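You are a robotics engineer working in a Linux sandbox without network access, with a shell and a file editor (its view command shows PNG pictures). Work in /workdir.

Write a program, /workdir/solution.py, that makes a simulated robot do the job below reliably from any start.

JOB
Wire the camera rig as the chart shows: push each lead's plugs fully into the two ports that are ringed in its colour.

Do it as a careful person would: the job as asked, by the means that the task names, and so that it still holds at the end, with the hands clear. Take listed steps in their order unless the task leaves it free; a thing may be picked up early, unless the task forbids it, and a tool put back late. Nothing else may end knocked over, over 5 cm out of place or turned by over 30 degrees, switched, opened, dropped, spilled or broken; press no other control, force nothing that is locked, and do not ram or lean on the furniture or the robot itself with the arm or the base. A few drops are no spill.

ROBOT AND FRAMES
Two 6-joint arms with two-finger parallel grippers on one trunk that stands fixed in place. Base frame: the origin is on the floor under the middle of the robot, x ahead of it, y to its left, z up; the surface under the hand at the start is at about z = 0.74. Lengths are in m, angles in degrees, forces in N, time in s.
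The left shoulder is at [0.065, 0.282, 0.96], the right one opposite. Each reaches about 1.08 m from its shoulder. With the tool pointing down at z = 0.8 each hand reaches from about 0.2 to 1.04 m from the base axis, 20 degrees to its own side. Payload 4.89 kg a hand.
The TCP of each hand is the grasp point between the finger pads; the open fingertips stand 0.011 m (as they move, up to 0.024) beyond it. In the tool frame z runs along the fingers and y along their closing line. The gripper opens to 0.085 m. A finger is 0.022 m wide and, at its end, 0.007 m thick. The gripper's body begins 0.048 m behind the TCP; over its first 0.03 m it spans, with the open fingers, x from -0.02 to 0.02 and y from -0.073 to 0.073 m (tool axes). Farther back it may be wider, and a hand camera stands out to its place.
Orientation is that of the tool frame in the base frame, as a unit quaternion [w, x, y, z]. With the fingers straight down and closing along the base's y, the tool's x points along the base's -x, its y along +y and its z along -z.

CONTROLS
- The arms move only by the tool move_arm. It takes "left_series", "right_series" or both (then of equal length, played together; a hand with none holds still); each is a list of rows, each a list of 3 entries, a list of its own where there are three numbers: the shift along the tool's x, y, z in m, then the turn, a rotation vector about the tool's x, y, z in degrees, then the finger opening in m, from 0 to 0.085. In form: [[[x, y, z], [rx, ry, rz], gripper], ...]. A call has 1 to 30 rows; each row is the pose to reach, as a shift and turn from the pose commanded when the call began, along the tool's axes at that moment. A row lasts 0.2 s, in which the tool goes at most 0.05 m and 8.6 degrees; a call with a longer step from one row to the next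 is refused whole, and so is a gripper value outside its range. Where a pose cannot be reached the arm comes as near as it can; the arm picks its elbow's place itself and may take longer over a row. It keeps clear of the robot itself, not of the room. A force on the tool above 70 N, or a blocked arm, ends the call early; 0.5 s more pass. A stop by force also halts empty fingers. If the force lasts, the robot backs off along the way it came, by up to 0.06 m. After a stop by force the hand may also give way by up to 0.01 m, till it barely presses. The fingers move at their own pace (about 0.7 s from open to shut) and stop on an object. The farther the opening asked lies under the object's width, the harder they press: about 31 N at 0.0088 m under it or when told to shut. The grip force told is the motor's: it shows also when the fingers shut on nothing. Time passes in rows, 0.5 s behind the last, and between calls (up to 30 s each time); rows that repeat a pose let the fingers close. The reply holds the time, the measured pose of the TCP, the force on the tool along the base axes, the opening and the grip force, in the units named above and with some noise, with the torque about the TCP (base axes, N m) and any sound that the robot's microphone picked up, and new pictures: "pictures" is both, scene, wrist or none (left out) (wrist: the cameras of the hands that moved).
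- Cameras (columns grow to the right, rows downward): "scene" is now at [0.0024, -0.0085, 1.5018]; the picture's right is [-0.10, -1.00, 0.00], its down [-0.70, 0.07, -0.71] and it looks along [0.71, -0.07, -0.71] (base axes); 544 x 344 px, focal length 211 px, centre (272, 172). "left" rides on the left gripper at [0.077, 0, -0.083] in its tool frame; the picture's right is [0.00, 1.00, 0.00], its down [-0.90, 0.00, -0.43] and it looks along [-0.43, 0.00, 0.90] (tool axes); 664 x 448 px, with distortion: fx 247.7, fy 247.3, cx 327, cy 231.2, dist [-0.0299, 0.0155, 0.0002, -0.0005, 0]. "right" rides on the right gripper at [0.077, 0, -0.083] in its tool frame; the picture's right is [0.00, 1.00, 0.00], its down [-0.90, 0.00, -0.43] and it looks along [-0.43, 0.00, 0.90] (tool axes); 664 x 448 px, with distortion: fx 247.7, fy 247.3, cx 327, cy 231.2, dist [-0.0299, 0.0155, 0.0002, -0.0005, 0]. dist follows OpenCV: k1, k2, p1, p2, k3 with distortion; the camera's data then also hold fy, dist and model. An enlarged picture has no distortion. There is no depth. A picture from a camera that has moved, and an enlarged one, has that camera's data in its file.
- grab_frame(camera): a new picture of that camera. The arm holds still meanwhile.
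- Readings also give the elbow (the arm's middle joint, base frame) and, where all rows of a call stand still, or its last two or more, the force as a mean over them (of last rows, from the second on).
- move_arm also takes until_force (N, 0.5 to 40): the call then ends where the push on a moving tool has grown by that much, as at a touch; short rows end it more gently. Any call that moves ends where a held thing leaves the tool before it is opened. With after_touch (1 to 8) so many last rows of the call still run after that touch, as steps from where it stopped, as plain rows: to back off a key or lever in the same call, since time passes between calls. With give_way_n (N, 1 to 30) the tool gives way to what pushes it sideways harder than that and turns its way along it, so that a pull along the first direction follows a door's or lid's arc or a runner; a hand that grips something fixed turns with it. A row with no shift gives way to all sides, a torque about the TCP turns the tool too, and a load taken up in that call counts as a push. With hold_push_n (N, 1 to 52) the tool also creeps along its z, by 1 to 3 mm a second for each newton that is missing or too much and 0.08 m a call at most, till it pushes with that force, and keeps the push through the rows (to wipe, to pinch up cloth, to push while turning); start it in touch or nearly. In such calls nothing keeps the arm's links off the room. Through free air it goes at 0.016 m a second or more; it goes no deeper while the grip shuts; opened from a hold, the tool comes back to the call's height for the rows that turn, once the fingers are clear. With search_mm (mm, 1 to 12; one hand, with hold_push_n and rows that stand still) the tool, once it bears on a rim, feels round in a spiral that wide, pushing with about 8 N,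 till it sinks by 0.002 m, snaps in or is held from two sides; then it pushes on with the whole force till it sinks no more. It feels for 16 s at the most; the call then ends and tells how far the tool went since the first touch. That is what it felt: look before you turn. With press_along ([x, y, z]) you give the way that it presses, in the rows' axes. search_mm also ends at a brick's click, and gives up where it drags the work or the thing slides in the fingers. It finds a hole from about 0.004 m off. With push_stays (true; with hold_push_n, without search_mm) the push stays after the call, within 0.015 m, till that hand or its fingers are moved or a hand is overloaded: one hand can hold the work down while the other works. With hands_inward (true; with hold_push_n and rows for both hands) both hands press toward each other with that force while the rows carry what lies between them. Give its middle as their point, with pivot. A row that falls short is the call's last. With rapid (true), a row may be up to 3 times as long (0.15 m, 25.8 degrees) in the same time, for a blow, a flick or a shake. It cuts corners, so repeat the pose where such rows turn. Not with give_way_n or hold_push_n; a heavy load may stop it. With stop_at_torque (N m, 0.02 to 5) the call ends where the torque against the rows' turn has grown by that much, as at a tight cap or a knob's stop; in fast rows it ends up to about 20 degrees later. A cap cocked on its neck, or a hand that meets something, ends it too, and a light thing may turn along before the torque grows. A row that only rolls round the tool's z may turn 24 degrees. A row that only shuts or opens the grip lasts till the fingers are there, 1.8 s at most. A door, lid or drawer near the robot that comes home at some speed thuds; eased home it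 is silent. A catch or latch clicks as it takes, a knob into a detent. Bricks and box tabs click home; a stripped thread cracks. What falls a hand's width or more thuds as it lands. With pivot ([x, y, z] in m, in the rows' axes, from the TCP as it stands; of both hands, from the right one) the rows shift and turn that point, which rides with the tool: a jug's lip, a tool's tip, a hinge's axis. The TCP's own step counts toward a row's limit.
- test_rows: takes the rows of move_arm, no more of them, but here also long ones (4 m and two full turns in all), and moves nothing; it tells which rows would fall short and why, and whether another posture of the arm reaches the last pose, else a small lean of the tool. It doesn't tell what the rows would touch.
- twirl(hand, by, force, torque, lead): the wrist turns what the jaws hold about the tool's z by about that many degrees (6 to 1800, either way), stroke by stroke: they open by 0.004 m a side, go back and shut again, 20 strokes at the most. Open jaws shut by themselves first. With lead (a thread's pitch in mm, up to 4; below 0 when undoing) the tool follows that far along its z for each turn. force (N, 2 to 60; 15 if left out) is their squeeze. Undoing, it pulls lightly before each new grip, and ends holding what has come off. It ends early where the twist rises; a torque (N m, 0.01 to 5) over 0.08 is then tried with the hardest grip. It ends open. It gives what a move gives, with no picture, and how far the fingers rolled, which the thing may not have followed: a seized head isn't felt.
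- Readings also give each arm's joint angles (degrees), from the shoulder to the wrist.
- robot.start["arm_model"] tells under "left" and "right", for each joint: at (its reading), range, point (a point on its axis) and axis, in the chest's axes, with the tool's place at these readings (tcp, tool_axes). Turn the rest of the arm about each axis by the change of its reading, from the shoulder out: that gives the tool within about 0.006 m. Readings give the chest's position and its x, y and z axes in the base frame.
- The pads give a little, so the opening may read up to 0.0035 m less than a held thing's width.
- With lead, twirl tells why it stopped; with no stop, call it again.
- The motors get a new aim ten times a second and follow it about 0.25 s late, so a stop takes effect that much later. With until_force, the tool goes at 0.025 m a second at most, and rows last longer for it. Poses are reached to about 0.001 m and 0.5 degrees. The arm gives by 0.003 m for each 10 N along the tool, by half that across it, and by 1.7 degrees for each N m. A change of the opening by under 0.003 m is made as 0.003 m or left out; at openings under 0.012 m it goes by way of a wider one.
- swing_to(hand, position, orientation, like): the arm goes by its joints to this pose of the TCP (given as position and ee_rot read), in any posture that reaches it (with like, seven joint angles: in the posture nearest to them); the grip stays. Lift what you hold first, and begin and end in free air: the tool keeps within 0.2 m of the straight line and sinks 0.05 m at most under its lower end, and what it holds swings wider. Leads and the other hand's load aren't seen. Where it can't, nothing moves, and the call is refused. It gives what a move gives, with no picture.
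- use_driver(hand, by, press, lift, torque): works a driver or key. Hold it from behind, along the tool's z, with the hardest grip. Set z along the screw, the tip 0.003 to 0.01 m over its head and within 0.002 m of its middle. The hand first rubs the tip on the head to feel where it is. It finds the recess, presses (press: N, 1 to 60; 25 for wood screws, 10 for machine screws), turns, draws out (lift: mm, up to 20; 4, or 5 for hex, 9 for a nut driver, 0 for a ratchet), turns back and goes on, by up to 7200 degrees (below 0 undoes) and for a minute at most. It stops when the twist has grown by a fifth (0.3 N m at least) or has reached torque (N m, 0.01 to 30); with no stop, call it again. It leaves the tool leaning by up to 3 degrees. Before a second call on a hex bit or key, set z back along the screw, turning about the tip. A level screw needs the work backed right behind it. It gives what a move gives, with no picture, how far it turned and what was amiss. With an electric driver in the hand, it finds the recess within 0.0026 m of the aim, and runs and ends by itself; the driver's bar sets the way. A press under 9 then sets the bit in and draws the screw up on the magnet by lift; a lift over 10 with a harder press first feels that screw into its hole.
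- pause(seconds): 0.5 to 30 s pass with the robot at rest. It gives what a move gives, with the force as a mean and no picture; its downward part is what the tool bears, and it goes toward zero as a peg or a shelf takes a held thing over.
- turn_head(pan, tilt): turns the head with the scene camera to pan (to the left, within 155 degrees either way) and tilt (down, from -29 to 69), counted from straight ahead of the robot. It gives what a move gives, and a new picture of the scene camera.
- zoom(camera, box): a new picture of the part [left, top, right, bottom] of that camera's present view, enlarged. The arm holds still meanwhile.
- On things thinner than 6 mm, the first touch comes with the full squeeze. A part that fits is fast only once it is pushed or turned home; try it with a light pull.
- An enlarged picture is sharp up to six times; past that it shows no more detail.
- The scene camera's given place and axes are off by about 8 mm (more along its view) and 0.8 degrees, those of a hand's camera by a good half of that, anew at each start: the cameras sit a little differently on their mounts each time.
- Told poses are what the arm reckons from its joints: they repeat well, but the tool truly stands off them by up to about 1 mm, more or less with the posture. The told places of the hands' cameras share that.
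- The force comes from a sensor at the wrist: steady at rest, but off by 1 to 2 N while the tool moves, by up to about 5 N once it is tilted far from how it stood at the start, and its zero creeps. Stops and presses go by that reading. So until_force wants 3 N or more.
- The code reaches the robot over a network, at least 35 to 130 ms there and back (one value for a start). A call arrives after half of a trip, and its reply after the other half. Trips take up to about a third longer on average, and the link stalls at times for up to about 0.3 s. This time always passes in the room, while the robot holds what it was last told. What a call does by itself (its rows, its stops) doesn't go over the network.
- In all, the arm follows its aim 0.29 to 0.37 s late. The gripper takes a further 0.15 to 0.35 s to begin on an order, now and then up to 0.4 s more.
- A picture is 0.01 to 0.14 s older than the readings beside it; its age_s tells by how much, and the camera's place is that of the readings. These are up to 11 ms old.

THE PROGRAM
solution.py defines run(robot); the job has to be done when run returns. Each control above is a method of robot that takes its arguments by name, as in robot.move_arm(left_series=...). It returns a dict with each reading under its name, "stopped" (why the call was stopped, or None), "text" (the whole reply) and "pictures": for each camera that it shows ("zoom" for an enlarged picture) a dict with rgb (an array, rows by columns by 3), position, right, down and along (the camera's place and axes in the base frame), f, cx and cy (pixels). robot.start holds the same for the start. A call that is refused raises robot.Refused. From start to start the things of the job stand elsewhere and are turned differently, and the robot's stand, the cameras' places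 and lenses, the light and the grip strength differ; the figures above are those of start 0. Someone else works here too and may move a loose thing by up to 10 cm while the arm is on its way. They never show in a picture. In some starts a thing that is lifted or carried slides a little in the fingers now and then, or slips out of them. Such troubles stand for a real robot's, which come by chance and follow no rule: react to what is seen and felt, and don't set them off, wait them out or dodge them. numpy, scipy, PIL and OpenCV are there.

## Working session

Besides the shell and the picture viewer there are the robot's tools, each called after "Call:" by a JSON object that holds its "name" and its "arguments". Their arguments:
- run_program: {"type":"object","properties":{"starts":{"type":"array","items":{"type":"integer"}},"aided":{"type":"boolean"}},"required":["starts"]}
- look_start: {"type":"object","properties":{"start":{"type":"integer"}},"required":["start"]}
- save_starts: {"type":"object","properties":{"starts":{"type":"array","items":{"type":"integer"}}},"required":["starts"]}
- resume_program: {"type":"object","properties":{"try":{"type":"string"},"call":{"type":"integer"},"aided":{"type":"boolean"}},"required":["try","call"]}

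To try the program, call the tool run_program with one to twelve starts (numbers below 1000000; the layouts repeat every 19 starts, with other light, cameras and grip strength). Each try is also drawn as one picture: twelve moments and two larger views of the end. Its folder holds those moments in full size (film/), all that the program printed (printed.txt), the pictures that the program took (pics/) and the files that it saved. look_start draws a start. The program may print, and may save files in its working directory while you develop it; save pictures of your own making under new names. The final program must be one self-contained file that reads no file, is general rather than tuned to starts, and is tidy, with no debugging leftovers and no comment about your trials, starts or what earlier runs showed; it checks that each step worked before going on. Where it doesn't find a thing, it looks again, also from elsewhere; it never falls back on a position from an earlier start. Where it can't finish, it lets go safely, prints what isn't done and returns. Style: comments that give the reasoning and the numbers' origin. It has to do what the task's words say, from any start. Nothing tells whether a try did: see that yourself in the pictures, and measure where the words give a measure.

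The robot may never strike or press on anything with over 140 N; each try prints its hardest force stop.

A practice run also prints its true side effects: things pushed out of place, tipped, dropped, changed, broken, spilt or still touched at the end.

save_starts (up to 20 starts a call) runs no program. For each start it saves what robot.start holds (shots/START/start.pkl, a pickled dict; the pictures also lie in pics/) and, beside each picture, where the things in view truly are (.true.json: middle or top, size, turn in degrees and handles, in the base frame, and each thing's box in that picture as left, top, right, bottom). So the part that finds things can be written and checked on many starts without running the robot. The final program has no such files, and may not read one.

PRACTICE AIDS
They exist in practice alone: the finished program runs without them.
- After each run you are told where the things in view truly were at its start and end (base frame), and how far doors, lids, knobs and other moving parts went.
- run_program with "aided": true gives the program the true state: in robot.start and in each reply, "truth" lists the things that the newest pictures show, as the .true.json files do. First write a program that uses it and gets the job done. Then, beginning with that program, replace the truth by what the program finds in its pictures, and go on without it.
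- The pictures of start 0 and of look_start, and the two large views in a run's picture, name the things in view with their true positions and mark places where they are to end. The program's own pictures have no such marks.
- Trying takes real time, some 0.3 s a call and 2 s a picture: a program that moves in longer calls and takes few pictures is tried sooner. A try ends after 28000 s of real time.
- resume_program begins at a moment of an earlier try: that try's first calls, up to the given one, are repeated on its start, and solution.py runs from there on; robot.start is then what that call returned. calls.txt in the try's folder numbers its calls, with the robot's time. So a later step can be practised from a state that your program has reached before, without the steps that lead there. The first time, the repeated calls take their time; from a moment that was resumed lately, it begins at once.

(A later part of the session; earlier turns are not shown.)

```bash
cd /workdir && cat src/a_head.py src/b_vision.py
```

```text
"""Wire the camera rig: each lead goes into the two ports that are ringed in its colour.

The plugs lie flat and the ports face up, so a plug is taken by a corner of the pads with the
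tool leaning about 45 degrees one way, and pushed in with the tool leaning as much the other way.
Such a grip lets the plug swivel under a side load of 2 to 3 N. That rules out feeling for the
hole, so the plug is aimed by sight: the holding hand's camera and the idle hand's camera, a
quarter turn apart, both see the plug and the rings, and so tell where the one is over the other.

The back row (the devices) is wired first and the front row (the hub) last, because the hand
reaches over the hub to get at the devices.

Lengths are in m, angles in degrees, forces in N.
"""
import itertools

import cv2
import numpy as np
from scipy.optimize import least_squares
from scipy.spatial.transform import Rotation
from scipy.stats import theilslopes

# The teal mat's red, green and blue in a picture without a colour cast. It serves as a grey card.
MAT_COLOUR = np.array([0.708, 1.0, 0.946])

# Hue range and least saturation of each colour. With the cast taken out, the hues lie at about 5,
# 23, 46, 128, 222 and 276; glare takes orange up to 32 and yellow up to 60. The beige trays
# (saturation 0.25) and the mat (hue 171) set the limits for yellow and for green.
COLOURS = {
    "red": (-14, 13, 0.48),
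    "orange": (14, 35, 0.50),
    "yellow": (37, 66, 0.48),
    "green": (95, 149, 0.33),
    "blue": (207, 243, 0.40),
    "purple": (252, 310, 0.30),
}
MAT = (150, 200, 0.15)

# The plugs, as measured in enlarged pictures: width and thickness of the body (equal where it is
# round), width and length of the metal tip. Behind the body a boot tapers to the cord.
PLUGS = {
    "blue": (0.016, 0.012, 0.012, 0.009),
    "green": (0.016, 0.012, 0.012, 0.009),
    "yellow": (0.012, 0.012, 0.0035, 0.014),
    "orange": (0.012, 0.012, 0.0035, 0.014),
    "purple": (0.012, 0.012, 0.0055, 0.010),
    "red": (0.012, 0.012, 0.0055, 0.010),
}
BODY = 0.027
BOOT = 0.010

# The rig, as measured in pictures, in its own frame: origin amid the hub's rings, x toward the
# devices, y along the hub. The ports themselves are measured anew at each start.
RING_RADIUS = 0.015
HUB_HEIGHT = 0.0405                                        # of the hub's top over the table
RIG_BOXES = np.array([
    [[-0.041, -0.164, -0.05], [0.142, 0.164, -0.028]],     # plate
    [[-0.031, -0.132, -0.05], [0.019, 0.132, 0.0]],        # hub
    [[0.084, -0.158, -0.05], [0.132, 0.158, 0.012]],       # devices
    [[0.076, 0.005, -0.05], [0.132, 0.058, 0.018]],        # lamp
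    [[0.064, 0.098, -0.05], [0.132, 0.130, 0.008]],        # lenses
    [[0.064, -0.130, -0.05], [0.132, -0.098, 0.008]],
])
CHART_FOOT = 0.165      # the chart stands no nearer than this behind the hub's rings,
CHART_LEAN = 0.33       # leans back by this much for each m of height
CHART_HEIGHT = 0.27     # and is this high

# The far corner of a nearly shut pad in the tool frame (half a finger's width, and the 0.024 m
# that the tips stand beyond the TCP), and how far behind the body's face the pads take a plug:
# from 0.016 m on, the pads' other corner stays off the port's face.
PAD_X, PAD_Z = 0.011, 0.0235
GRIP_BACK = 0.019
FULLY_OPEN = 0.085

RIM_HEIGHT = 0.012      # of the trays' rims over the table, as measured; their floors lie at 0.004
TABLE_GUESS = 0.74      # from the task; serves only until the rings are measured
UP = np.array([0.0, 0.0, 1.0])
TOOL_DOWN = np.diag([-1.0, 1.0, -1.0])


class Setback(Exception):
    """A step did not work; the message says what was seen or felt."""


# ---------------------------------------------------------------- geometry

def unit(v):
    return v / np.linalg.norm(v, axis=-1, keepdims=True)


def turn(axis, degrees):
    return cv2.Rodrigues(np.asarray(axis, float) * np.radians(degrees))[0]


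def heading(v):
    return np.degrees(np.arctan2(v[1], v[0]))


def tool_axes(yaw, lean):
    """The tool pointing down, leant toward +x by `lean`, then turned about the vertical."""
    return turn(UP, yaw) @ turn([0, 1, 0], -lean) @ TOOL_DOWN


class Pose:
    """A rigid placement: position p and axes R (as columns)."""

    def __init__(self, p=(0.0, 0.0, 0.0), R=np.eye(3)):
        self.p, self.R = np.array(p, float), np.array(R, float)

    @staticmethod
    def of(step):
        """From a shift and a rotation vector in radians."""
        return Pose(step[:3], cv2.Rodrigues(np.array(step[3:6], float))[0])

    def __matmul__(self, other):
        return Pose(self.p + self.R @ other.p, self.R @ other.R)

    def inverse(self):
        return Pose(-self.R.T @ self.p, self.R.T)

    def place(self, points):
        return np.asarray(points) @ self.R.T + self.p

    def local(self, points):
        return (np.asarray(points) - self.p) @ self.R

    def shifted(self, shift):
        return Pose(self.p + shift, self.R)

    def step_to(self, other):
        """The shift and rotation vector, in this pose's axes, that lead to the other pose."""
        return np.r_[self.local(other.p), Rotation.from_matrix(self.R.T @ other.R).as_rotvec()]

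    def gap_to(self, other):
        """Distance and angle to the other pose."""
        step = self.step_to(other)
        return np.linalg.norm(step[:3]), np.degrees(np.linalg.norm(step[3:]))

    def toward(self, other, share):
        return self @ Pose.of(self.step_to(other) * share)


def box_distance(points, low, high):
    """Signed distance of points from a box that lies along the axes."""
    beyond = np.maximum(low - points, points - high)
    return np.linalg.norm(np.maximum(beyond, 0), axis=-1) + np.minimum(beyond.max(-1), 0)


def circle(radius, count):
    angles = np.arange(count) * 2 * np.pi / count
    return radius * np.c_[np.cos(angles), np.sin(angles), np.zeros(count)]


def around(point, reach):
    """The corners of a box that reaches so far from a point."""
    return point + reach * np.array(list(itertools.product((-1, 1), repeat=3)))


# ---------------------------------------------------------------- pictures

def sample(image, uv):
    """Bilinear values of a picture at an array of pixels; zero outside it."""
    flat = np.clip(uv.reshape(-1, 2), -9, 9999).astype(np.float32)
    padded = np.zeros((len(flat) // 1024 * 1024 + 1024, 2), np.float32)     # remap wants a 2D map
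    padded[:len(flat)] = flat
    values = cv2.remap(image, padded.reshape(-1, 1024, 2), None, cv2.INTER_LINEAR)
    return values.reshape(-1, *image.shape[2:])[:len(flat)].reshape(uv.shape[:-1] + image.shape[2:])


def camera_pose(picture):
    axes = np.stack([picture["right"], picture["down"], picture["along"]], 1)
    return Pose(picture["position"], Rotation.from_matrix(axes).as_matrix())


def colour_gains(picture):
    """The gains that take out a camera's colour cast, from a picture of the table.

    Whatever the cast, the mat is the least red of the large things, and fills over an eighth.
    """
    pixels = cv2.blur(picture["rgb"].astype(np.float32), (5, 5)).reshape(-1, 3)
    pixels = pixels[pixels.min(1) > 40]
    tints = pixels / pixels[:, 1:2]
    rough = np.median(tints[tints[:, 0] < np.percentile(tints[:, 0], 12)], 0)
    mat = np.median(tints[np.linalg.norm(tints / rough - 1, axis=1) < 0.08], 0)
    return (MAT_COLOUR / mat).astype(np.float32)


class View:
    """A picture without distortion, and where it was taken from."""

    def __init__(self, picture, camera, gains, mount_error):
        self.camera = camera
        self.rgb = picture["rgb"].astype(np.float32) / 255
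        true = np.where(self.rgb > 0.99, 1, np.minimum(self.rgb * gains, 1))    # burnt out stays so
        self.hsv = cv2.cvtColor(cv2.GaussianBlur(true, (0, 0), 0.6), cv2.COLOR_RGB2HSV)
        self.told = camera_pose(picture)
        self.pose = self.told @ mount_error
        self.f = picture["f"]
        self.centre = np.array([picture["cx"], picture["cy"]]) - 0.5    # to pixel indices
        self.size = np.array(self.rgb.shape[1::-1])
        self.masks = {}

    def project(self, points, pose=None):
        seen = (pose or self.pose).local(points)
        return seen[..., :2] / np.maximum(seen[..., 2:], 1e-3) * self.f + self.centre

    def rays(self, uv):
        flat = (np.asarray(uv) - self.centre) / self.f
        return unit(np.concatenate([flat, np.ones_like(flat[..., :1])], -1) @ self.pose.R.T)

    def at_height(self, uv, z):
        rays = self.rays(uv)
        return self.pose.p + rays * (z - self.pose.p[2]) / np.minimum(rays[..., 2:], -1e-3)

    def pixels_per_m(self, point):
        return self.f / self.pose.local(point)[2]

    def shows(self, uv, margin=0):
        return np.all((uv > margin) & (uv < self.size - 1 - margin), -1)

    def mask(self, colour, pale=False):
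        """Where the picture has the colour; with `pale`, down to a saturation of 0.2."""
        if (colour, pale) not in self.masks:
            low, high, saturation = COLOURS.get(colour, MAT)
            hue, sat, value = np.moveaxis(self.hsv, -1, 0)
            # Black parts have a random hue, so some absolute colourfulness is asked for too; less of
            # the mat, which is dull in a shadow.
            vivid = (sat > (0.2 if pale else saturation)) & (sat * value > (0.06 if colour in COLOURS else 0.025))
            fits = vivid & ((hue - low) % 360 <= high - low)
            self.masks[colour, pale] = fits.astype(np.float32)
        return self.masks[colour, pale]

    def without(self, image, solids):
        """The image with zeros where it shows the solids, each given by its corners."""
        image = image.copy()
        for points in solids:
            if self.pose.local(points)[:, 2].min() > 0.02:
                hull = cv2.convexHull(np.round(self.project(points)).astype(np.int32))
                cv2.fillConvexPoly(image, hull, 0)
        return image

    def from_above(self, image, middle, reach, cell):
        """The image laid on the level plane through `middle`, and the place of each cell."""
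        steps = np.arange(-reach, reach, cell)
        grid = middle + np.stack(np.meshgrid(steps, steps, [0.0], indexing="ij"), -1)[:, :, 0]
        return sample(image, self.project(grid)), grid

    def edges(self, mask, uv, normals, reach):
        """Where the mask's colour ends along each outward normal, within `reach` pixels of uv."""
        steps = np.arange(-np.ceil(reach) - 3, np.ceil(reach) + 3.1, 0.5)
        inside = sample(mask, uv[:, None] + steps[:, None] * normals[:, None])
        sums = np.cumsum(inside, 1)
        drop = (2 * sums[:, 6:-6] - sums[:, :-12] - sums[:, 12:]) / 6      # 3 px before - after
        best = np.argmax(drop - 0.2 * np.abs(steps[6:-6]) / reach, 1)
        rough = uv + (steps[6:-6][best] + 0.25)[:, None] * normals
        # The mask's border depends on its thresholds. The true edge lies where the blur has mixed
        # the colours of both sides equally; the sum of the inner colour's shares finds that place.
        across = np.arange(-3.5, 3.6, 0.5)
        profile = sample(self.rgb, rough[:, None] + across[:, None] * normals[:, None])
        inner, outer = profile[:, :2].mean(1), profile[:, -2:].mean(1)
        contrast = np.maximum(np.sum((inner - outer) ** 2, 1), 1e-6)
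        share = np.einsum("nkc,nc->nk", profile - outer[:, None], inner - outer) / contrast[:, None]
        offset = np.clip(share, 0, 1).sum(1) * 0.5 - 3.75
        found = (drop[np.arange(len(uv)), best] > 0.7) & self.shows(rough, 4)
        return rough + offset[:, None] * normals, found


# ---------------------------------------------------------------- the rig

def ring_blobs(view, z):
    """Colour and middle of each blob that would be a round ring if it lay at height z."""
    blobs = []
    for colour in COLOURS:
        mask = cv2.morphologyEx(view.mask(colour).astype(np.uint8), cv2.MORPH_CLOSE, np.ones((3, 3)))
        for contour in cv2.findContours(mask, cv2.RETR_EXTERNAL, cv2.CHAIN_APPROX_NONE)[0]:
            if len(contour) < 16:
                continue
            flat = view.at_height(contour[:, 0], z)[:, :2].astype(np.float32)
            middle, sides, _ = cv2.minAreaRect(flat)
            filled = cv2.contourArea(flat) > 0.6 * sides[0] * sides[1]      # a disc fills 0.79
            if filled and 1.35 * RING_RADIUS < min(sides) and max(sides) < 2.8 * RING_RADIUS:
                blobs.append((colour, np.array([*middle, z])))
    return blobs


def ring_rows(blobs):
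    """The hub's and the devices' rings among the blobs, by (colour, row), or None.

    Of each colour the hub's ring is the nearest to the robot and the device's the next: the
    chart's dots lie behind both. Both rows have to come out straight.
    """
    if not blobs:
        return None
    middle = np.median([point for _, point in blobs], 0)
    rings = {}
    for colour in COLOURS:
        points = [p for c, p in blobs if c == colour and np.linalg.norm(p - middle) < 0.25]
        if len(points) < 2:
            return None
        rings[colour, "hub"], rings[colour, "device"] = sorted(points, key=lambda p: p[0])[:2]
    for row in ("hub", "device"):
        points = np.array([rings[colour, row][:2] for colour in COLOURS])
        if np.linalg.svd(points - points.mean(0))[1][1] > 0.03:
            return None
    return rings


def ring_middle(view, colour, guess, reach):
    """The pixel at the middle of the ring within `reach` of `guess`; None if it does not show."""
    radii = np.hypot(*np.mgrid[-19:20, -19:20]) * 0.001
    inside = (radii > 0.008) & (radii < RING_RADIUS - 0.0005)      # the port itself is dark
    outside = (radii > RING_RADIUS + 0.001) & (radii < 0.019)
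    flat, grid = view.from_above(view.mask(colour), guess, reach + 0.019, 0.001)
    scores = cv2.filter2D(flat, -1, inside / inside.sum() - outside / outside.sum())[19:-19, 19:-19]
    if scores.max() < 0.3:
        return None
    middle = grid[19:-19, 19:-19][np.unravel_index(scores.argmax(), scores.shape)]
    pixel, scale = view.project(middle), view.pixels_per_m(middle)
    rim = view.project(middle + circle(RING_RADIUS, 40)) - pixel
    along = unit(np.roll(rim, -1, 0) - np.roll(rim, 1, 0))
    normals = along[:, ::-1] * [1, -1]
    normals *= np.sign(np.sum(normals * rim))
    seen, found = view.edges(view.mask(colour), pixel + rim, normals, max(2, 0.0025 * scale))
    # Shift and size are fitted to the rim; what plugs and cords hide of it is weighed out. The
    # size has to be free, since blur and colour cast swell or shrink a ring by about 1 %.
    terms = np.c_[normals, np.sum(normals * rim, 1)][found]
    offsets = np.sum(normals * (seen - pixel - rim), 1)[found]
    noise, step = max(0.25, 0.00012 * scale), np.zeros(3)
    for slack in (8, 4, 2, 1, 1, 1):
        weights = 1 / (1 + ((offsets - terms @ step) / (noise * slack)) ** 2)
        step = np.linalg.solve((terms.T * weights) @ terms + np.diag([1e-6, 1e-6, (noise / 0.01) ** 2]),
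                               (terms.T * weights) @ offsets)
< truncated lines 332-448 >
...est, most = None, 2
        for (own_a, seen_a), (own_b, seen_b) in itertools.combinations(pairs, 2):
            span = np.linalg.norm(own_a - own_b)
            if span > 0.04 and abs(span - np.linalg.norm(seen_a - seen_b)) < 0.01:
                axes = turn(UP, heading(seen_b - seen_a) - heading(own_b - own_a))
                pose = Pose([*(seen_a - axes @ own_a)[:2], self.pose.p[2]], axes)
                misses = np.array([np.linalg.norm((pose.place(a) - b)[:2]) for a, b in pairs])
                votes = np.sum(np.maximum(0, 1 - (misses / 0.015) ** 2))
                if votes > most and pose.gap_to(self.pose)[1] < 45:
                    best, most = pose, votes
        if best is None:
            return False
        before, self.pose = self.pose, best
        if self.register([view]):
            return True
        self.pose = before
        return False


# ---------------------------------------------------------------- the plugs

class Plug:
    """The shape of a colour's plugs.

    In a plug's frame the origin is the middle of the face that meets the port, z runs along
    the tip and y across the wider side.
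    """

    def __init__(self, colour):
        self.colour = colour
        self.width, self.thickness, tip_width, self.tip = PLUGS[colour]
        self.flat = self.width > self.thickness
        if self.flat:                       # a box whose edges are rounded by 1.5 mm
            size = np.array([self.thickness, self.width, BODY])
            ball = unit(np.array([d for d in itertools.product((-1, 0, 1), repeat=3) if any(d)]))
            body = (around(-UP * BODY / 2, size / 2 - 0.0015)[:, None] + ball * 0.0015).reshape(-1, 3)
            tip = around(UP * self.tip / 2, np.array([0.0045, tip_width, self.tip]) / 2)
        else:
            body = np.r_[circle(self.width / 2, 32), circle(self.width / 2, 32) - BODY * UP]
            tip = np.r_[circle(tip_width / 2, 12), circle(tip_width / 2, 12) + self.tip * UP]
        boot = np.r_[circle(0.004, 16) - BODY * UP, circle(0.00275, 16) - (BODY + BOOT) * UP]
        self.parts = [body, boot, tip]
        # A flat pattern (along, across) for the rough search: what is coloured, and what is not.
        side = self.width / 2 + (0.0035 if self.flat else 0.0025)
        self.coloured = np.array(
            [(s, t) for s in np.linspace(-0.002, 0.002 - BODY, 6) for t in (-0.004, 0, 0.004)]
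            + [(-BODY - s, 0) for s in (0.002, 0.004, 0.006, 0.008, 0.010, 0.012)])
        self.plain = np.array(
            [(s, t) for s in np.linspace(-0.002, 0.002 - BODY, 6) for t in (-side, side)]
            + [(s, t) for s in (0.004, 0.007) for t in (-0.004, 0, 0.004)]
            + [(-BODY - s, t) for s in (0.005, 0.008) for t in (-0.006, 0.006)])

    @staticmethod
    def frame(face, axis, across):
        across = unit(across - axis * (across @ axis))
        return Pose(face, np.c_[np.cross(across, axis), across, axis])

    def mask(self, view):
        """Where a view has this colour. A flat face may mirror a lamp, and is then pale all over."""
        return view.mask(self.colour, pale=self.flat)

    def likeness(self, views, faces, axes, hand=None):
        """For each guess, how well the pattern fits the colour: 1 at best, 0 for no likeness."""
        total = 0
        for view in views:
            sides = unit(np.cross(axes, faces - view.pose.p))
            shares = []
            for pattern in (self.coloured, self.plain):
                points = (faces[:, None] + pattern[:, :1] * axes[:, None]
                          + pattern[:, 1:] * sides[:, None])
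                values = sample(self.mask(view), view.project(points))
                free = ~hand.hides(view, points) if hand else np.ones(values.shape)
                shares.append((values * free).sum(1) / np.maximum(free.sum(1), len(pattern) / 2))
            total = total + shares[0] - shares[1]
        return total / len(views)

    def search(self, views, middles, axes, hand=None, fixed=np.zeros(3)):
        """The best of the guesses at the body's middle and axis, improved by random steps that
        have no part along `fixed`. Gives the face's middle and the axis."""
        dice = np.random.default_rng(0)
        for spread in (1.0, 0.7, 0.45, 0.3, 0.15, 0):
            scores = self.likeness(views, middles + axes * BODY / 2, axes, hand)
            kept = np.repeat(np.argsort(-scores)[:30], 30)
            steps = dice.normal(size=(2, len(kept), 3)) * spread
            steps -= (steps @ fixed)[..., None] * fixed
            steps[:, ::30] = 0
            middles, axes = middles[kept] + steps[0] * 0.002, unit(axes[kept] + steps[1] * 0.15)
        return middles[0] + axes[0] * BODY / 2, axes[0]

    def outline(self, view, pose, hand):
        """Points of the body's and the boot's silhouette that should show, and their normals."""
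        corners = [view.project(pose.place(part)).astype(np.float32) for part in self.parts]
        hulls = [cv2.convexHull(uv, returnPoints=False)[:, 0] for uv in corners]
        scale = view.pixels_per_m(pose.p)
        points, normals = [], []
        for number in (0, 1):
            ring = np.r_[hulls[number], hulls[number][:1]]
            uv, solid = corners[number][ring], self.parts[number][ring]
            run = np.r_[0, np.cumsum(np.linalg.norm(np.diff(uv, axis=0), axis=1))]
            stops = np.arange(0, run[-1], 0.001 * scale)
            on_part = np.stack([np.interp(stops, run, column) for column in solid.T], 1)
            pixels = view.project(pose.place(on_part))
            ahead, behind = unit(np.roll(pixels, -1, 0) - pixels), unit(pixels - np.roll(pixels, 1, 0))
            outward = unit(ahead + behind)[:, ::-1] * [1, -1]
            outward *= np.sign(np.sum(outward * (pixels - pixels.mean(0))))
            # Corners are blurred, the cord leaves the boot's end, and the parts cover each other.
            keep = (np.sum(ahead * behind, 1) > 0.8) & (on_part[:, 2] > 0.001 - BODY - BOOT)
            for other in [1 - number] + [2] * int(pose.local(view.pose.p)[2] > 0):
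                hull = corners[other][hulls[other]]
                keep &= [cv2.pointPolygonTest(hull, tuple(p), True) < -0.0006 * scale for p in pixels]
            keep &= view.shows(pixels, 4)
            if hand and view.camera == hand.side:       # its sides are lost among the pads
                keep &= (on_part[:, 2] > -0.002) & (np.abs(outward[:, 0]) < 0.5)
            elif hand:
                keep &= ~hand.hides(view, pose.place(on_part))
            points.append(on_part[keep])
            normals.append(outward[keep])
        return np.concatenate(points), np.concatenate(normals)

    def fit(self, views, pose, freedom, hand=None, slack=0.0):
        """Fit the pose to the edges in the views; also gives the share of each outline that fits.

        The rows of `freedom` are the steps that the pose may take, each of a likely size. The
        first view may be off against the others by about `slack`.
        """
        slacks = np.r_[slack * views[0].pixels_per_m(pose.p), np.zeros(len(views) - 1)]
        shift = np.zeros(2)
        for reach in (0.003, 0.0018, 0.001, 0.0007):
            marks, counts = [], []
            for view, off in zip(views, slacks):
                points, normals = self.outline(view, pose, hand)
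                scale = view.pixels_per_m(pose.p)
                seen, found = view.edges(self.mask(view), view.project(pose.place(points)) + off * shift,
                                         normals, max(2, reach * scale))
                marks.append((points[found], seen[found], normals[found] / (scale * 0.0002)))
                counts.append(len(points))
            if sum(len(points) for points, _, _ in marks) < 6:
                return pose, np.zeros(len(views))

            def errors(x):
                moved = pose @ Pose.of(x[2:] @ freedom)
                return np.concatenate([
                    np.sum((view.project(moved.place(points)) + off * x[:2] - seen) * normals, 1)
                    for view, off, (points, seen, normals) in zip(views, slacks, marks)])

            def misfit(x):                  # Cauchy's loss, so that false edges count for little
                size = max(1, reach / 0.0008)
                scaled = errors(x) / size
                return np.r_[x[:2] * 2, x[2:], size * np.sign(scaled) * np.sqrt(np.log1p(scaled ** 2))]

            x = least_squares(misfit, np.r_[shift, np.zeros(len(freedom))], max_nfev=15).x
            good = np.abs(errors(x)) < 2
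            pose, shift = pose @ Pose.of(x[2:] @ freedom), x[:2]
        good = np.split(good, np.cumsum([len(points) for points, _, _ in marks])[:-1])
        self.last = marks, good, counts  #DEV
        return pose, np.array([g.sum() for g in good]) / np.maximum(counts, 25)

    def fit_held(self, views, hand, held):
        """The pose of the plug between the pads, where it was last known to be `held`.

        The first view is the holding hand's own. The plug may have slid and swivelled, but only
        in the pads' plane, and that shows in the other views, which are from the side.
        """
        closing = hand.tool.R[:, 1]
        tool = hand.tool.shifted(hand.middle(views[0]) * closing)
        dice, count = np.random.default_rng(0), 4000
        spread = dice.choice([0.15, 0.4, 1], (count, 1)) * [1, 0, 1]
        middles = held.place(-UP * BODY / 2) * [1, 0, 1] + dice.normal(size=(count, 3)) * spread * 0.008
        axes = unit(held.R[:, 2] + dice.normal(size=(count, 3)) * spread * 0.6)
        found = self.search(views, tool.place(middles), axes @ tool.R.T, hand, closing)
        fits = []                           # a cord in front can mislead the search, hence two starts
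        for face, axis in (found, (tool.place(held.p * [1, 0, 1]), tool.R @ held.R[:, 2])):
            pose = self.frame(face, axis, closing if abs(held.R[1, 1]) > 0.7 else np.cross(closing, axis))
            across = closing @ pose.R
            freedom = np.array([[*np.cross(across, UP) * 0.004, 0, 0, 0], [*UP * 0.004, 0, 0, 0],
                                [0, 0, 0, *across * 0.15]])
            fits.append(self.fit(views, pose, freedom, hand))
        pose, shares = max(fits, key=lambda fit: fit[1].sum())
        return pose, shares[1:].sum()

    def fit_lying(self, views, middle, table):
        """The pose of a loose plug that the first view shows in the direction of `middle`."""
        dice, count = np.random.default_rng(0), 12000
        # Most lie level on the table or a tray; some lie higher, or lean on something.
        raised = dice.random(count) < 0.5
        heights = table + np.where(raised, dice.uniform(0.006, 0.06, count), 0.009)
        ray = middle - views[0].pose.p
        middles = views[0].pose.p + np.outer((heights - views[0].pose.p[2]) / ray[2], ray)
        middles[:, :2] += dice.normal(size=(count, 2)) * 0.003
        yaws = dice.uniform(0, 2 * np.pi, count)
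        axes = unit(np.c_[np.cos(yaws), np.sin(yaws), raised * dice.normal(size=count) * 0.6])
        face, axis = self.search(views, middles, axes)
        level = self.frame(face, axis, np.cross(UP, axis))
        rolls = (0, 90, 45, 135) if self.flat else (0,)
        freedom = np.diag([0.004] * 3 + [0.15, 0.15, 0.3])[:6 if self.flat else 5]
        slack = 0.0007 * (len(views) > 1)           # two postures of the arm agree to about that
        fits = [self.fit(views, level @ Pose(R=turn(UP, roll)), freedom, slack=slack) for roll in rolls]
        pose, shares = max(fits, key=lambda fit: fit[1].sum())
        return pose, shares.min()

    def fit_standing(self, views, home):
        """How far a plug stands out of its port, and how many outlines' worth of edges say so."""
        views = [view for view in views if view.shows(view.project(home.p + UP * BODY), 20)]
        if not views:
            return 0, 0
        freedom = np.diag([0.0001, 0.0001, 0.002, 0.003, 0.003, 0.01])
        fits = [self.fit(views, home.shifted(UP * out), freedom) for out in np.arange(0, self.tip, 0.003)]
        pose, shares = max(fits, key=lambda fit: fit[1].sum())
        # Blur swells a plug: one that is home is seen 0.4 mm out, a flat one 0.9 mm.
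        return pose.p[2] - home.p[2] - (0.0009 if self.flat else 0.0004), shares.sum()

    def blobs(self, view, middle, reach, hidden):
        """Middles of the blobs near `middle` that are as thick as a body, the likeliest first.

        What lies behind the `hidden` solids is left out.
        """
        flat, grid = view.from_above(view.without(self.mask(view), hidden), middle, reach, 0.001)
        disc = cv2.getStructuringElement(cv2.MORPH_ELLIPSE, (8, 8))      # a cord is 4 mm thick
        thick = cv2.morphologyEx((flat > 0.5).astype(np.uint8), cv2.MORPH_OPEN, disc)
        count, labels = cv2.connectedComponents(thick)
        body_area, blobs = self.width * BODY * 1e6, []
        for label in range(1, count):
            cells = grid[labels == label]
            if 0.25 * body_area < len(cells) < 3.5 * body_area:
                blobs.append((abs(np.log(len(cells) / body_area)), cells.mean(0)))
        return [point for _, point in sorted(blobs, key=lambda blob: blob[0])]


class Fingers:
    """Two fingers as they stand: where their own camera sees them, and what they hide."""

    def __init__(self, side, tool, gap):
        self.side, self.tool, self.gap = side, tool, gap

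    def middle(self, view):
        """How far along the closing line their own camera sees their plane of symmetry.

        The plug's own edges do not serve for this, because the pads mirror its colour.
        """
        step, half = 0.00005, round((self.gap / 2 + 0.009) / 0.00005)
        across = np.arange(-half - 40, half + 41) * step
        points = [[(PAD_X, y, z) for y in across] for z in np.arange(0.004, 0.021, 0.0005)]
        strip = cv2.GaussianBlur(sample(view.rgb, view.project(self.tool.place(points))), (0, 0), 3)
        edges = np.sqrt(np.linalg.norm(np.gradient(strip, axis=1), axis=2)).mean(0)
        windows = [edges[n:n + 2 * half + 1] for n in range(81)]
        self.scores = [np.corrcoef(window, window[::-1])[0, 1] for window in windows]  #DEV
        return (np.argmax([np.corrcoef(window, window[::-1])[0, 1] for window in windows]) - 40) * step

    def hides(self, view, points):
        if view.camera == self.side:        # a hand's own camera looks along the gap
            return np.zeros(points.shape[:-1], bool)
        eye, points = self.tool.local(view.pose.p), self.tool.local(points)
        hidden = np.zeros(points.shape[:-1], bool)
        for depth in (0.0, 0.007, 0.014):   # through the nearer finger, with a margin of 1.5 mm
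            y = np.sign(eye[1]) * (self.gap / 2 + depth)
            met = points + (eye - points) * ((y - points[..., 1:2]) / (eye[1] - points[..., 1:2]))
            hidden |= (np.abs(met[..., 0]) < PAD_X + 0.0015) & (met[..., 2] < PAD_Z + 0.0015)
        return hidden
```

```bash
cd /workdir && sed -n 170,300p src/b_vision.py
```

```text
    terms = np.c_[normals, np.sum(normals * rim, 1)][found]
    offsets = np.sum(normals * (seen - pixel - rim), 1)[found]
    noise, step = max(0.25, 0.00012 * scale), np.zeros(3)
    for slack in (8, 4, 2, 1, 1, 1):
        weights = 1 / (1 + ((offsets - terms @ step) / (noise * slack)) ** 2)
        step = np.linalg.solve((terms.T * weights) @ terms + np.diag([1e-6, 1e-6, (noise / 0.01) ** 2]),
                               (terms.T * weights) @ offsets)
    return pixel + step[:2] if np.sum(np.abs(offsets - terms @ step) < 2 * noise) >= 22 else None


class Rig:
    """Where the rig stands, where its ports are on it, and in which of them a plug may stand."""

    # Told tool poses are off by a few tenths of a mm with the posture, so each view is allowed a
    # nudge of its own. The cameras' mounting errors are those that the task names.
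    NUDGE = np.r_[[0.0004] * 3, np.radians([0.05] * 3)]
    MOUNT = np.r_[[0.005] * 3, np.radians([0.6] * 3)]
    SIGHT = 0.0001      # how well a ring's middle is seen

    def __init__(self, rings):
        self.plugged = set()
        self.set_rings(rings)

    def set_rings(self, rings):
        hub = np.array([rings[colour, "hub"] for colour in COLOURS])
        along = np.linalg.svd(hub[:, :2] - hub[:, :2].mean(0))[2][0]
        self.pose = Pose(hub.mean(0), turn(UP, heading(along * np.sign(along[1])) - 90))
        self.ports = {key: self.pose.local(point) for key, point in rings.items()}

    def port(self, key):
        return self.pose.place(self.ports[key])

    def home(self, key, yaw=0):
        """The pose of a plug that is home in the port, turned by `yaw` about its axis."""
        return Pose(self.port(key), self.pose.R @ turn(UP, yaw) @ TOOL_DOWN)

    def rings(self):
        return self.pose.place(list(self.ports.values()))

    def table(self):
        return self.pose.p[2] - HUB_HEIGHT

    def sightings(self, view, reach):
        """The numbers of the rings that a view shows, their pixels, and a pixel's weight."""
        rings = self.rings()
        pixels = [ring_middle(view, key[0], ring, reach) if view.shows(view.project(ring)) else None
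                  for key, ring in zip(self.ports, rings)]
        numbers = np.array([n for n, pixel in enumerate(pixels) if pixel is not None], int)
        weights = view.pose.local(rings[numbers])[:, 2:] / (view.f * self.SIGHT)
        return numbers, np.reshape([pixels[n] for n in numbers], (-1, 2)), weights

    @staticmethod
    def adjust(views, sightings, unpack, count):
        """Fit `count` unknowns of spread 1, which `unpack` turns into rings and camera poses."""
        def misfit(x, shares):
            rings, poses = unpack(x)
            errors = np.concatenate([
                (view.project(rings[numbers], pose) - pixels) * weights
                for view, pose, (numbers, pixels, weights) in zip(views, poses, sightings)])
            return np.r_[x, (errors * shares).ravel()]

        x, shares = np.zeros(count), 0.1
        for slack in (10, 3, 3):            # false sightings lose their weight from round to round
            x = least_squares(misfit, x, args=(shares,), method="lm").x
            errors = np.linalg.norm(misfit(x, 1)[count:].reshape(-1, 2), axis=1)
            shares = 1 / np.sqrt(1 + (errors[:, None] / slack) ** 2)
        return x, errors < 4

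    def calibrate(self, views):
        """Fit the rings and each camera's mounting error to views from several sides."""
        cameras = sorted({view.camera for view in views})
        for reach in (0.04, 0.005):
            sightings = [self.sightings(view, reach) for view in views]
            start = self.rings()
            first_nudge = start.size + 6 * len(cameras)

            def mounts(x):
                return dict(zip(cameras, x[start.size:first_nudge].reshape(-1, 6) * self.MOUNT))

            def unpack(x):
                mount, nudges = mounts(x), x[first_nudge:].reshape(-1, 6) * self.NUDGE
                return start + x[:start.size].reshape(-1, 3) * 0.03, [
                    view.told @ Pose.of(mount[view.camera] + nudge) for view, nudge in zip(views, nudges)]

            x, good = self.adjust(views, sightings, unpack, first_nudge + 6 * len(views))
            rings, poses = unpack(x)
            self.set_rings(dict(zip(self.ports, rings)))
            for view, pose in zip(views, poses):
                view.pose = pose
        counts = np.bincount(np.concatenate([s[0] for s in sightings])[good], minlength=len(self.ports))
        note("calibrate", counts, [len(s[0]) for s in sightings], good.mean(), "nudges", np.abs(x[first_nudge:]).max().round(1), {c: np.r_[m[:3] * 1000, np.degrees(m[3:])].round(2) for c, m in mounts(x).items()})  #DEV
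        if counts.min() < 3 or good.mean() < 0.85 or np.abs(x[first_nudge:]).max() > 4.5:
            raise Setback("the views of the rings do not agree")
        return {camera: Pose.of(mount) for camera, mount in mounts(x).items()}

    def register(self, views):
        """Fit the rig's place, and a nudge for each view, to the rings. True if they fit."""
        sightings = [self.sightings(view, 0.015) for view in views]
        local = np.array(list(self.ports.values()))
        if len({number for numbers, _, _ in sightings for number in numbers}) < 2:
            return False

        def stand(x):
            return self.pose @ Pose.of([x[0] * 0.01, x[1] * 0.01, 0, 0, 0, x[2] * 0.05])

        def unpack(x):
            nudges = x[3:].reshape(-1, 6) * self.NUDGE
            return stand(x).place(local), [v.pose @ Pose.of(nudge) for v, nudge in zip(views, nudges)]

        x, good = self.adjust(views, sightings, unpack, 3 + 6 * len(views))
        note("register", [len(s[0]) for s in sightings], int(good.sum()), "rig mm/deg", (x[:3] * [10, 10, 2.86]).round(2), "nudges", x[3:].round(1))  #DEV
        if good.sum() < 2 or good.mean() < 0.6 or np.abs(x[3:]).max() > 5:
            return False
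        for view, pose in zip(views, unpack(x)[1]):
            view.pose = pose
        self.pose = stand(x)
        return True

    def find_again(self, view):
        """Find a rig that was moved: try the poses that put two of its rings on two blobs."""
        blobs = ring_blobs(view, self.pose.p[2] + 0.005)
        pairs = [(self.ports[key], point) for colour, point in blobs
                 for key in self.ports if key[0] == colour]
        best, most = None, 2
        for (own_a, seen_a), (own_b, seen_b) in itertools.combinations(pairs, 2):
            span = np.linalg.norm(own_a - own_b)
            if span > 0.04 and abs(span - np.linalg.norm(seen_a - seen_b)) < 0.01:
                axes = turn(UP, heading(seen_b - seen_a) - heading(own_b - own_a))
                pose = Pose([*(seen_a - axes @ own_a)[:2], self.pose.p[2]], axes)
                misses = np.array([np.linalg.norm((pose.place(a) - b)[:2]) for a, b in pairs])
                votes = np.sum(np.maximum(0, 1 - (misses / 0.015) ** 2))
```

```bash
cd /workdir && cat src/c_motion.py
```

```text
# ---------------------------------------------------------------- arms and room

class Arm:
    """Reach and bulk of one arm, elbow up and wrist as at the start, from the robot's model."""

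    def __init__(self, side, reading):
        model = reading["arm_model"][side]
        points = np.array(model["point"]) + reading["chest position"]
        across, roll = np.array(model["axis"])[[1, 6]]
        wrist = points[6] + roll * ((points[5] - points[6]) @ roll)
        self.base = points[0]
        self.upper = np.linalg.norm(np.cross(points[3] - points[1], across))
        self.fore = np.linalg.norm(np.cross(points[4] - points[3], across))
        self.offset = (wrist - self.base) @ across
        self.link = np.linalg.norm(wrist - points[5])
        self.hand = np.linalg.norm(np.add(model["tcp"], reading["chest position"]) - wrist)
        # A nearly straight arm follows badly, so the elbow keeps a bend of 18 degrees.
        self.span = abs(self.upper + self.fore * np.exp(1j * np.radians(18)))

    def balls(self, tool, gap):
        """Balls (x, y, z, radius) that fill hand, wrist and forearm; None if out of reach."""
        wrist = tool.p - self.hand * tool.R[:, 2]
        out = wrist - self.base
        azimuth = np.arctan2(out[1], out[0]) - np.arcsin(self.offset / max(np.hypot(*out[:2]), 0.2))
        ahead = np.array([np.cos(azimuth), np.sin(azimuth), 0])
        across = np.array([-ahead[1], ahead[0], 0])
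        link = np.cross(tool.R[:, 2], across)
        # The wrist keeps 20 degrees off its dead centre, and the last joint as far off its stop.
        if np.linalg.norm(link) < 0.34 or unit(link) @ tool.R[:, 0] > 0.9:
            return None
        knuckle = wrist - self.link * unit(link)
        end = knuckle - self.offset * across
        span = np.linalg.norm(end - self.base)
        if not 0.25 < span < self.span:
            return None
        rise = (np.arctan2(end[2] - self.base[2], (end - self.base) @ ahead)
                + np.arccos((self.upper ** 2 + span ** 2 - self.fore ** 2) / (2 * self.upper * span)))
        elbow = self.base + self.upper * (np.cos(rise) * ahead + np.sin(rise) * UP)
        joints = [wrist + 0.02 * unit(link), knuckle, (knuckle + end) / 2, end,
                  *(end + share * (elbow - end) for share in (0.2, 0.4, 0.6))]
        # The gripper, as the task gives it and as the other hand's camera shows it.
        half, tip = gap / 2, PAD_Z - 0.0125 * (gap / FULLY_OPEN) ** 2
        pad = [[edge * (PAD_X - size), half + size, tip - up, size]
               for edge in (-1, 1) for up, size in ((0.004, 0.004), (0.015, 0.005), (0.027, 0.0065))]
        finger = np.array([*pad, [0, half + 0.012, tip - 0.045, 0.016],
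                           [0, half / 2 + 0.030, -0.045, 0.020], [0, 0.052, -0.065, 0.021]])
        gripper = np.r_[finger, finger * [1, -1, 1, 1], [
            [0, 0, -0.075, 0.030], [0, 0, -0.125, 0.042], [0, 0, -0.18, 0.045],
            [0.08, 0, -0.098, 0.018], [0.05, 0, -0.115, 0.014]]]      # the last two: the camera
        return np.r_[np.c_[tool.place(gripper[:, :3]), gripper[:, 3]],
                     np.c_[joints, np.full(len(joints), 0.052)]]


class Room:
    """What the arms have to keep off: table, rig, standing plugs, chart and walls."""

    def __init__(self, rig):
        self.rig = rig
        self.frame = rig.pose           # chart and table stay where they are if the rig is moved
        self.sides = {}                 # by hand: a point of the table's side edge, and its normal

    def see_side(self, view, side):
        """Find the table's edge on that side, and take it for a wall unless the floor shows there."""
        sign = 1 if side == "left" else -1
        along, out = np.arange(-0.15, 0.12, 0.01), np.arange(0.3, 1.0, 0.004)
        cells = np.stack(np.meshgrid(along, sign * out, [-HUB_HEIGHT], indexing="ij"), -1)[:, :, 0]
        pixels = view.project(self.frame.place(cells))
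        mat, light = sample(view.mask("mat"), pixels) > 0.5, sample(view.hsv, pixels)[..., 2]
        mat = cv2.morphologyEx(mat.astype(np.uint8), cv2.MORPH_OPEN, np.ones((1, 5)))
        ends = np.array([(x, out[row > 0][-1]) for x, row in zip(along, mat) if row.any()])
        if len(ends) >= 8:
            slope, end = theilslopes(ends[:, 1], ends[:, 0])[:2]
            normal = unit(np.array([-np.clip(slope, -0.15, 0.15), sign, 0]))
            beyond = light[(out > end + 0.04) & view.shows(pixels)]
            note("side", side, end, len(beyond), np.median(beyond) / np.median(light[mat > 0]))  #DEV
            # The floor is darker than the mat, and a wall lighter.
            if len(beyond) < 20 or np.median(beyond) > 0.9 * np.median(light[mat > 0]):
                self.sides[side] = self.frame.place([0, sign * end, 0]), self.frame.R @ normal

    def clearance(self, balls, others=None):
        """The least distance of the balls from the room, and from other balls."""
        points = balls[:, :3]
        standing = [self.rig.ports[key] + [[-0.008, -0.009, 0], [0.008, 0.009, BODY + BOOT + 0.005]]
                    for key in self.rig.plugged]
        boxes = np.array([*RIG_BOXES, *standing])
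        on_rig = box_distance(self.rig.pose.local(points)[:, None], boxes[:, 0], boxes[:, 1]).min(1)
        level = self.frame.local(points) + HUB_HEIGHT * UP
        upright = level - np.outer(CHART_LEAN * level[:, 2], [1, 0, 0])
        chart = 0.95 * box_distance(upright, [CHART_FOOT, -0.28, -1], [1, 0.28, CHART_HEIGHT])
        walls = [(point - points) @ normal + 0.01 for point, normal in self.sides.values()]
        least = np.min(np.min([level[:, 2], on_rig, chart, *walls], 0) - balls[:, 3])
        if others is None:
            return least
        apart = np.linalg.norm(points[:, None] - others[:, :3], axis=2) - balls[:, 3:] - others[:, 3]
        return min(least, apart.min() - 0.02)


def spread(path, shift, angle):
    """Poses along a path of straight legs, no more than `shift` and `angle` apart."""
    poses = [path[0]]
    for start, end in zip(path, path[1:]):
        count = max(1, int(np.ceil(np.max(np.divide(start.gap_to(end), (shift, angle))))))
        step = start.step_to(end)
        poses += [start @ Pose.of(step * (n + 1) / count) for n in range(count)]
    return poses


class Hand:
    """One hand: its readings, its camera, and the moves that take it round the room."""

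    MARGIN = 0.012      # kept from the room on the way; the aim is cut short by less at corners

    def __init__(self, robot, side):
        self.robot, self.side = robot, side
        self.sign = 1 if side == "left" else -1
        self.arm = Arm(side, robot.start)
        self.read(robot.start)
        self.aim = self.pose                # rows count from the commanded pose, so it is kept
        self.opening = min(self.gap, FULLY_OPEN)
        self.mount = self.pose.inverse() @ camera_pose(robot.start["pictures"][side])
        self.mount_error = Pose()
        self.gains = colour_gains(robot.start["pictures"][side])
        self.plug = self.held = None        # what it holds, and that plug's pose in the tool frame
        self.room = self.other = None

    def read(self, reply):
        w, x, y, z = reply[self.side + "_ee_rot"]
        self.pose = Pose(reply[self.side + "_position"], Rotation.from_quat([x, y, z, w]).as_matrix())
        self.force = np.array(reply[self.side + "_wrist_force"])
        self.gap = reply[self.side + "_finger_gap"]

    def send(self, poses, opening=None, **options):
        """One call with these poses as its rows."""
        self.opening = self.opening if opening is None else float(opening)
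        steps = [self.aim.step_to(pose) for pose in poses]
        rows = [[step[:3].tolist(), np.degrees(step[3:]).tolist(), self.opening] for step in steps]
        try:
            reply = self.robot.move_arm(**{self.side + "_series": rows}, **options)
        except self.robot.Refused as refusal:
            raise Setback(f"a move was refused: {refusal}") from None
        self.read(reply)
        self.other.read(reply)
        self.cut_short = bool(reply["stopped"]) or "out of reach" in reply["text"]
        if "on the row's line" in reply["text"]:
            line = spread([self.aim, *poses], 0.0002, 1)
            self.aim = min(line, key=lambda pose: np.linalg.norm(pose.p - self.pose.p))
        else:
            self.aim = self.pose if self.cut_short else poses[-1]
        told(self, reply, poses)  #DEV
        return reply

    def follow(self, path, opening=None, speed=0.23, **options):
        """Go along the path with an even start and stop. True if the move ran to its end."""
        ticks = 4                           # a row is made of up to this many fine steps
        fine = spread([self.aim, *path], speed * 0.2 / ticks, min(8.2, speed * 100) / ticks)
        ramp = [1, 2, 3] if speed < 0.1 else [2]
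        while len(fine) > 1:
            count = min(len(fine) - 1, ticks * 20)
            sizes = []
            while sum(sizes) < count:
                ends = [ramp[n] for n in (len(sizes),) if n < len(ramp)]
                left = count - sum(sizes)
                ends += [size for n, size in enumerate(ramp) if left <= sum(ramp[:n + 1])]
                sizes.append(min(left, ticks, *ends))
            rows = [fine[n] for n in np.cumsum(sizes)]
            self.send(rows + rows[-1:] * (count == len(fine) - 1), opening, **options)
            if self.cut_short:
                return False
            fine = fine[count:]
        return True

    def room_for(self, tool, gap):
        """How far the bare arm would keep off the room in that pose; -1 if it is out of reach."""
        balls = self.arm.balls(tool, gap)
        return -1 if balls is None else self.room.clearance(balls)

    def clearance(self, tool, gap):
        """The same with what the hand holds, and off the other arm too."""
        balls = self.arm.balls(tool, gap)
        if balls is None:
            return -1
        if self.plug:
            along = np.outer([self.plug.tip - 0.003, -0.006, -0.014, -0.022, -0.033], UP)
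            load = np.c_[(tool @ self.held).place(along), [0.004, 0.008, 0.008, 0.008, 0.004]]
            balls = np.r_[balls, load]
        return self.room.clearance(balls, self.other.arm.balls(self.other.pose, self.other.gap))

    def routes(self, goal):
        """Ways to the goal: straight, then ever higher, then round by the robot's side."""
        start = self.aim
        yield [goal]
        for back, rises in ((0, (0, 0.015, 0.03, 0.05, 0.08, 0.12)), (0.08, (0.03, 0.1)), (0.2, (0.1,))):
            for rise, share in itertools.product(rises, (0.35, 0)):
                level = max(start.p[2], goal.p[2]) + rise
                first, last = start.toward(goal, share), start.toward(goal, 0.7 if back else 1)
                yield [pose.shifted([-back, 0, level - pose.p[2]]) for pose in (first, last)] + [goal]

    def route(self, goal, gap):
        """The first route that keeps the margin, or as much of it as its ends do."""
        at_start, at_goal = self.clearance(self.aim, gap), self.clearance(goal, gap)
        if at_goal < 0:
            return None

        def clear(pose, gain):
            allowed = min(at_end - 0.001 + gain * np.linalg.norm(pose.p - end.p)
                          for at_end, end in ((at_start, self.aim), (at_goal, goal)))
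            return self.clearance(pose, gap) >= min(self.MARGIN, allowed)

        return next((path for gain in (0.2, 0) for path in self.routes(goal)
                     if all(clear(pose, gain) for pose in spread([self.aim, *path], 0.015, 5))), None)

    def move(self, path, opening=None):
        """Follow the path, and check that the hand still has its plug. True if it got there.

        With a plug it goes slowly, so that the cord does not fling the lead's other plug.
        """
        arrived = self.follow(path, opening, 0.09 if self.plug else 0.23)
        self.check_grip()
        return arrived

    def lost_plug(self):
        return self.plug and self.gap < self.plug.thickness - 0.003

    def check_grip(self):
        if self.lost_plug():
            self.plug = None
            raise Setback("the plug slipped from the fingers")

    def go(self, goal, opening=None):
        """Go to the goal by a clear route; the other hand makes way if it has to."""
        if np.all(np.less(self.aim.gap_to(goal), (1e-6, 1e-3))):
            return
        for first in (True, False):
            path = self.route(goal, max(self.gap, self.opening, opening or 0))
            if path and self.move(path, opening):
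                return
            if not (first and not self.other.plug and self.other.park()):
                raise Setback("the hand was stopped on its way" if path else "the hand has no clear way")

    def lower(self, goal):
        """Go down to the goal, or to a touch; gives how far above the goal the hand stands.

        What the arm now stands off its aim sideways is taken out on the way.
        """
        miss = (self.pose.p - self.aim.p) * [1, 1, 0]
        self.follow([goal.shifted(-miss)], speed=0.05, until_force=4)
        return self.pose.p[2] - goal.p[2]

    def ease_off(self):
        """Take the push off, by aiming for where the hand stands."""
        self.send([self.aim.toward(self.pose, 0.5), self.pose, self.pose])

    def let_go(self, opening, away):
        """Open the fingers where they are, then move away by that shift."""
        self.send([self.aim], opening)
        self.plug = None
        self.follow([self.aim.shifted(away)])

    def home(self):
        """A pose high up and to the hand's own side, from which its camera sees the rig."""
        return Pose([0.49, self.room.frame.p[1] + self.sign * 0.22, 1.03], tool_axes(-self.sign * 35, 28))

    def park(self):
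        """Go home if the hand is not there and the way is clear. True if it went."""
        path = self.aim.gap_to(self.home())[0] > 0.01 and self.route(self.home(), FULLY_OPEN)
        return bool(path) and self.follow(path, FULLY_OPEN)

    def viewpoint(self, target, yaw, lean, distance):
        """The tool pose from which the camera sees the target 8 degrees off its picture's middle,
        on the side away from the fingers."""
        axes = tool_axes(yaw, lean)
        sight = axes @ self.mount.R @ turn([1, 0, 0], 8)[:, 2]
        return Pose(target - distance * sight - axes @ self.mount.p, axes)

    def look(self, points=None):
        """An enlarged picture that takes in the points; without points, the whole picture."""
        lens = self.robot.start["pictures"][self.side]
        size = np.array(lens["rgb"].shape[1::-1])
        low, high = np.zeros(2), size
        if points is not None:
            seen = (self.pose @ self.mount @ self.mount_error).local(points)
            uv = seen[:, :2] / np.maximum(seen[:, 2:], 0.01) * lens["f"] + [lens["cx"], lens["cy"]]
            half = size / 2 * np.clip(np.max(np.ptp(uv, axis=0) / size), 1 / 6, 1)  # sharp up to 6 times
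            middle = np.clip((uv.min(0) + uv.max(0)) / 2, half, size - half)
            low, high = middle - half, middle + half
        reply = self.robot.zoom(camera=self.side, box=[int(round(v)) for v in (*low, *high)])
        return View(reply["pictures"]["zoom"], self.side, self.gains, self.mount_error)
```

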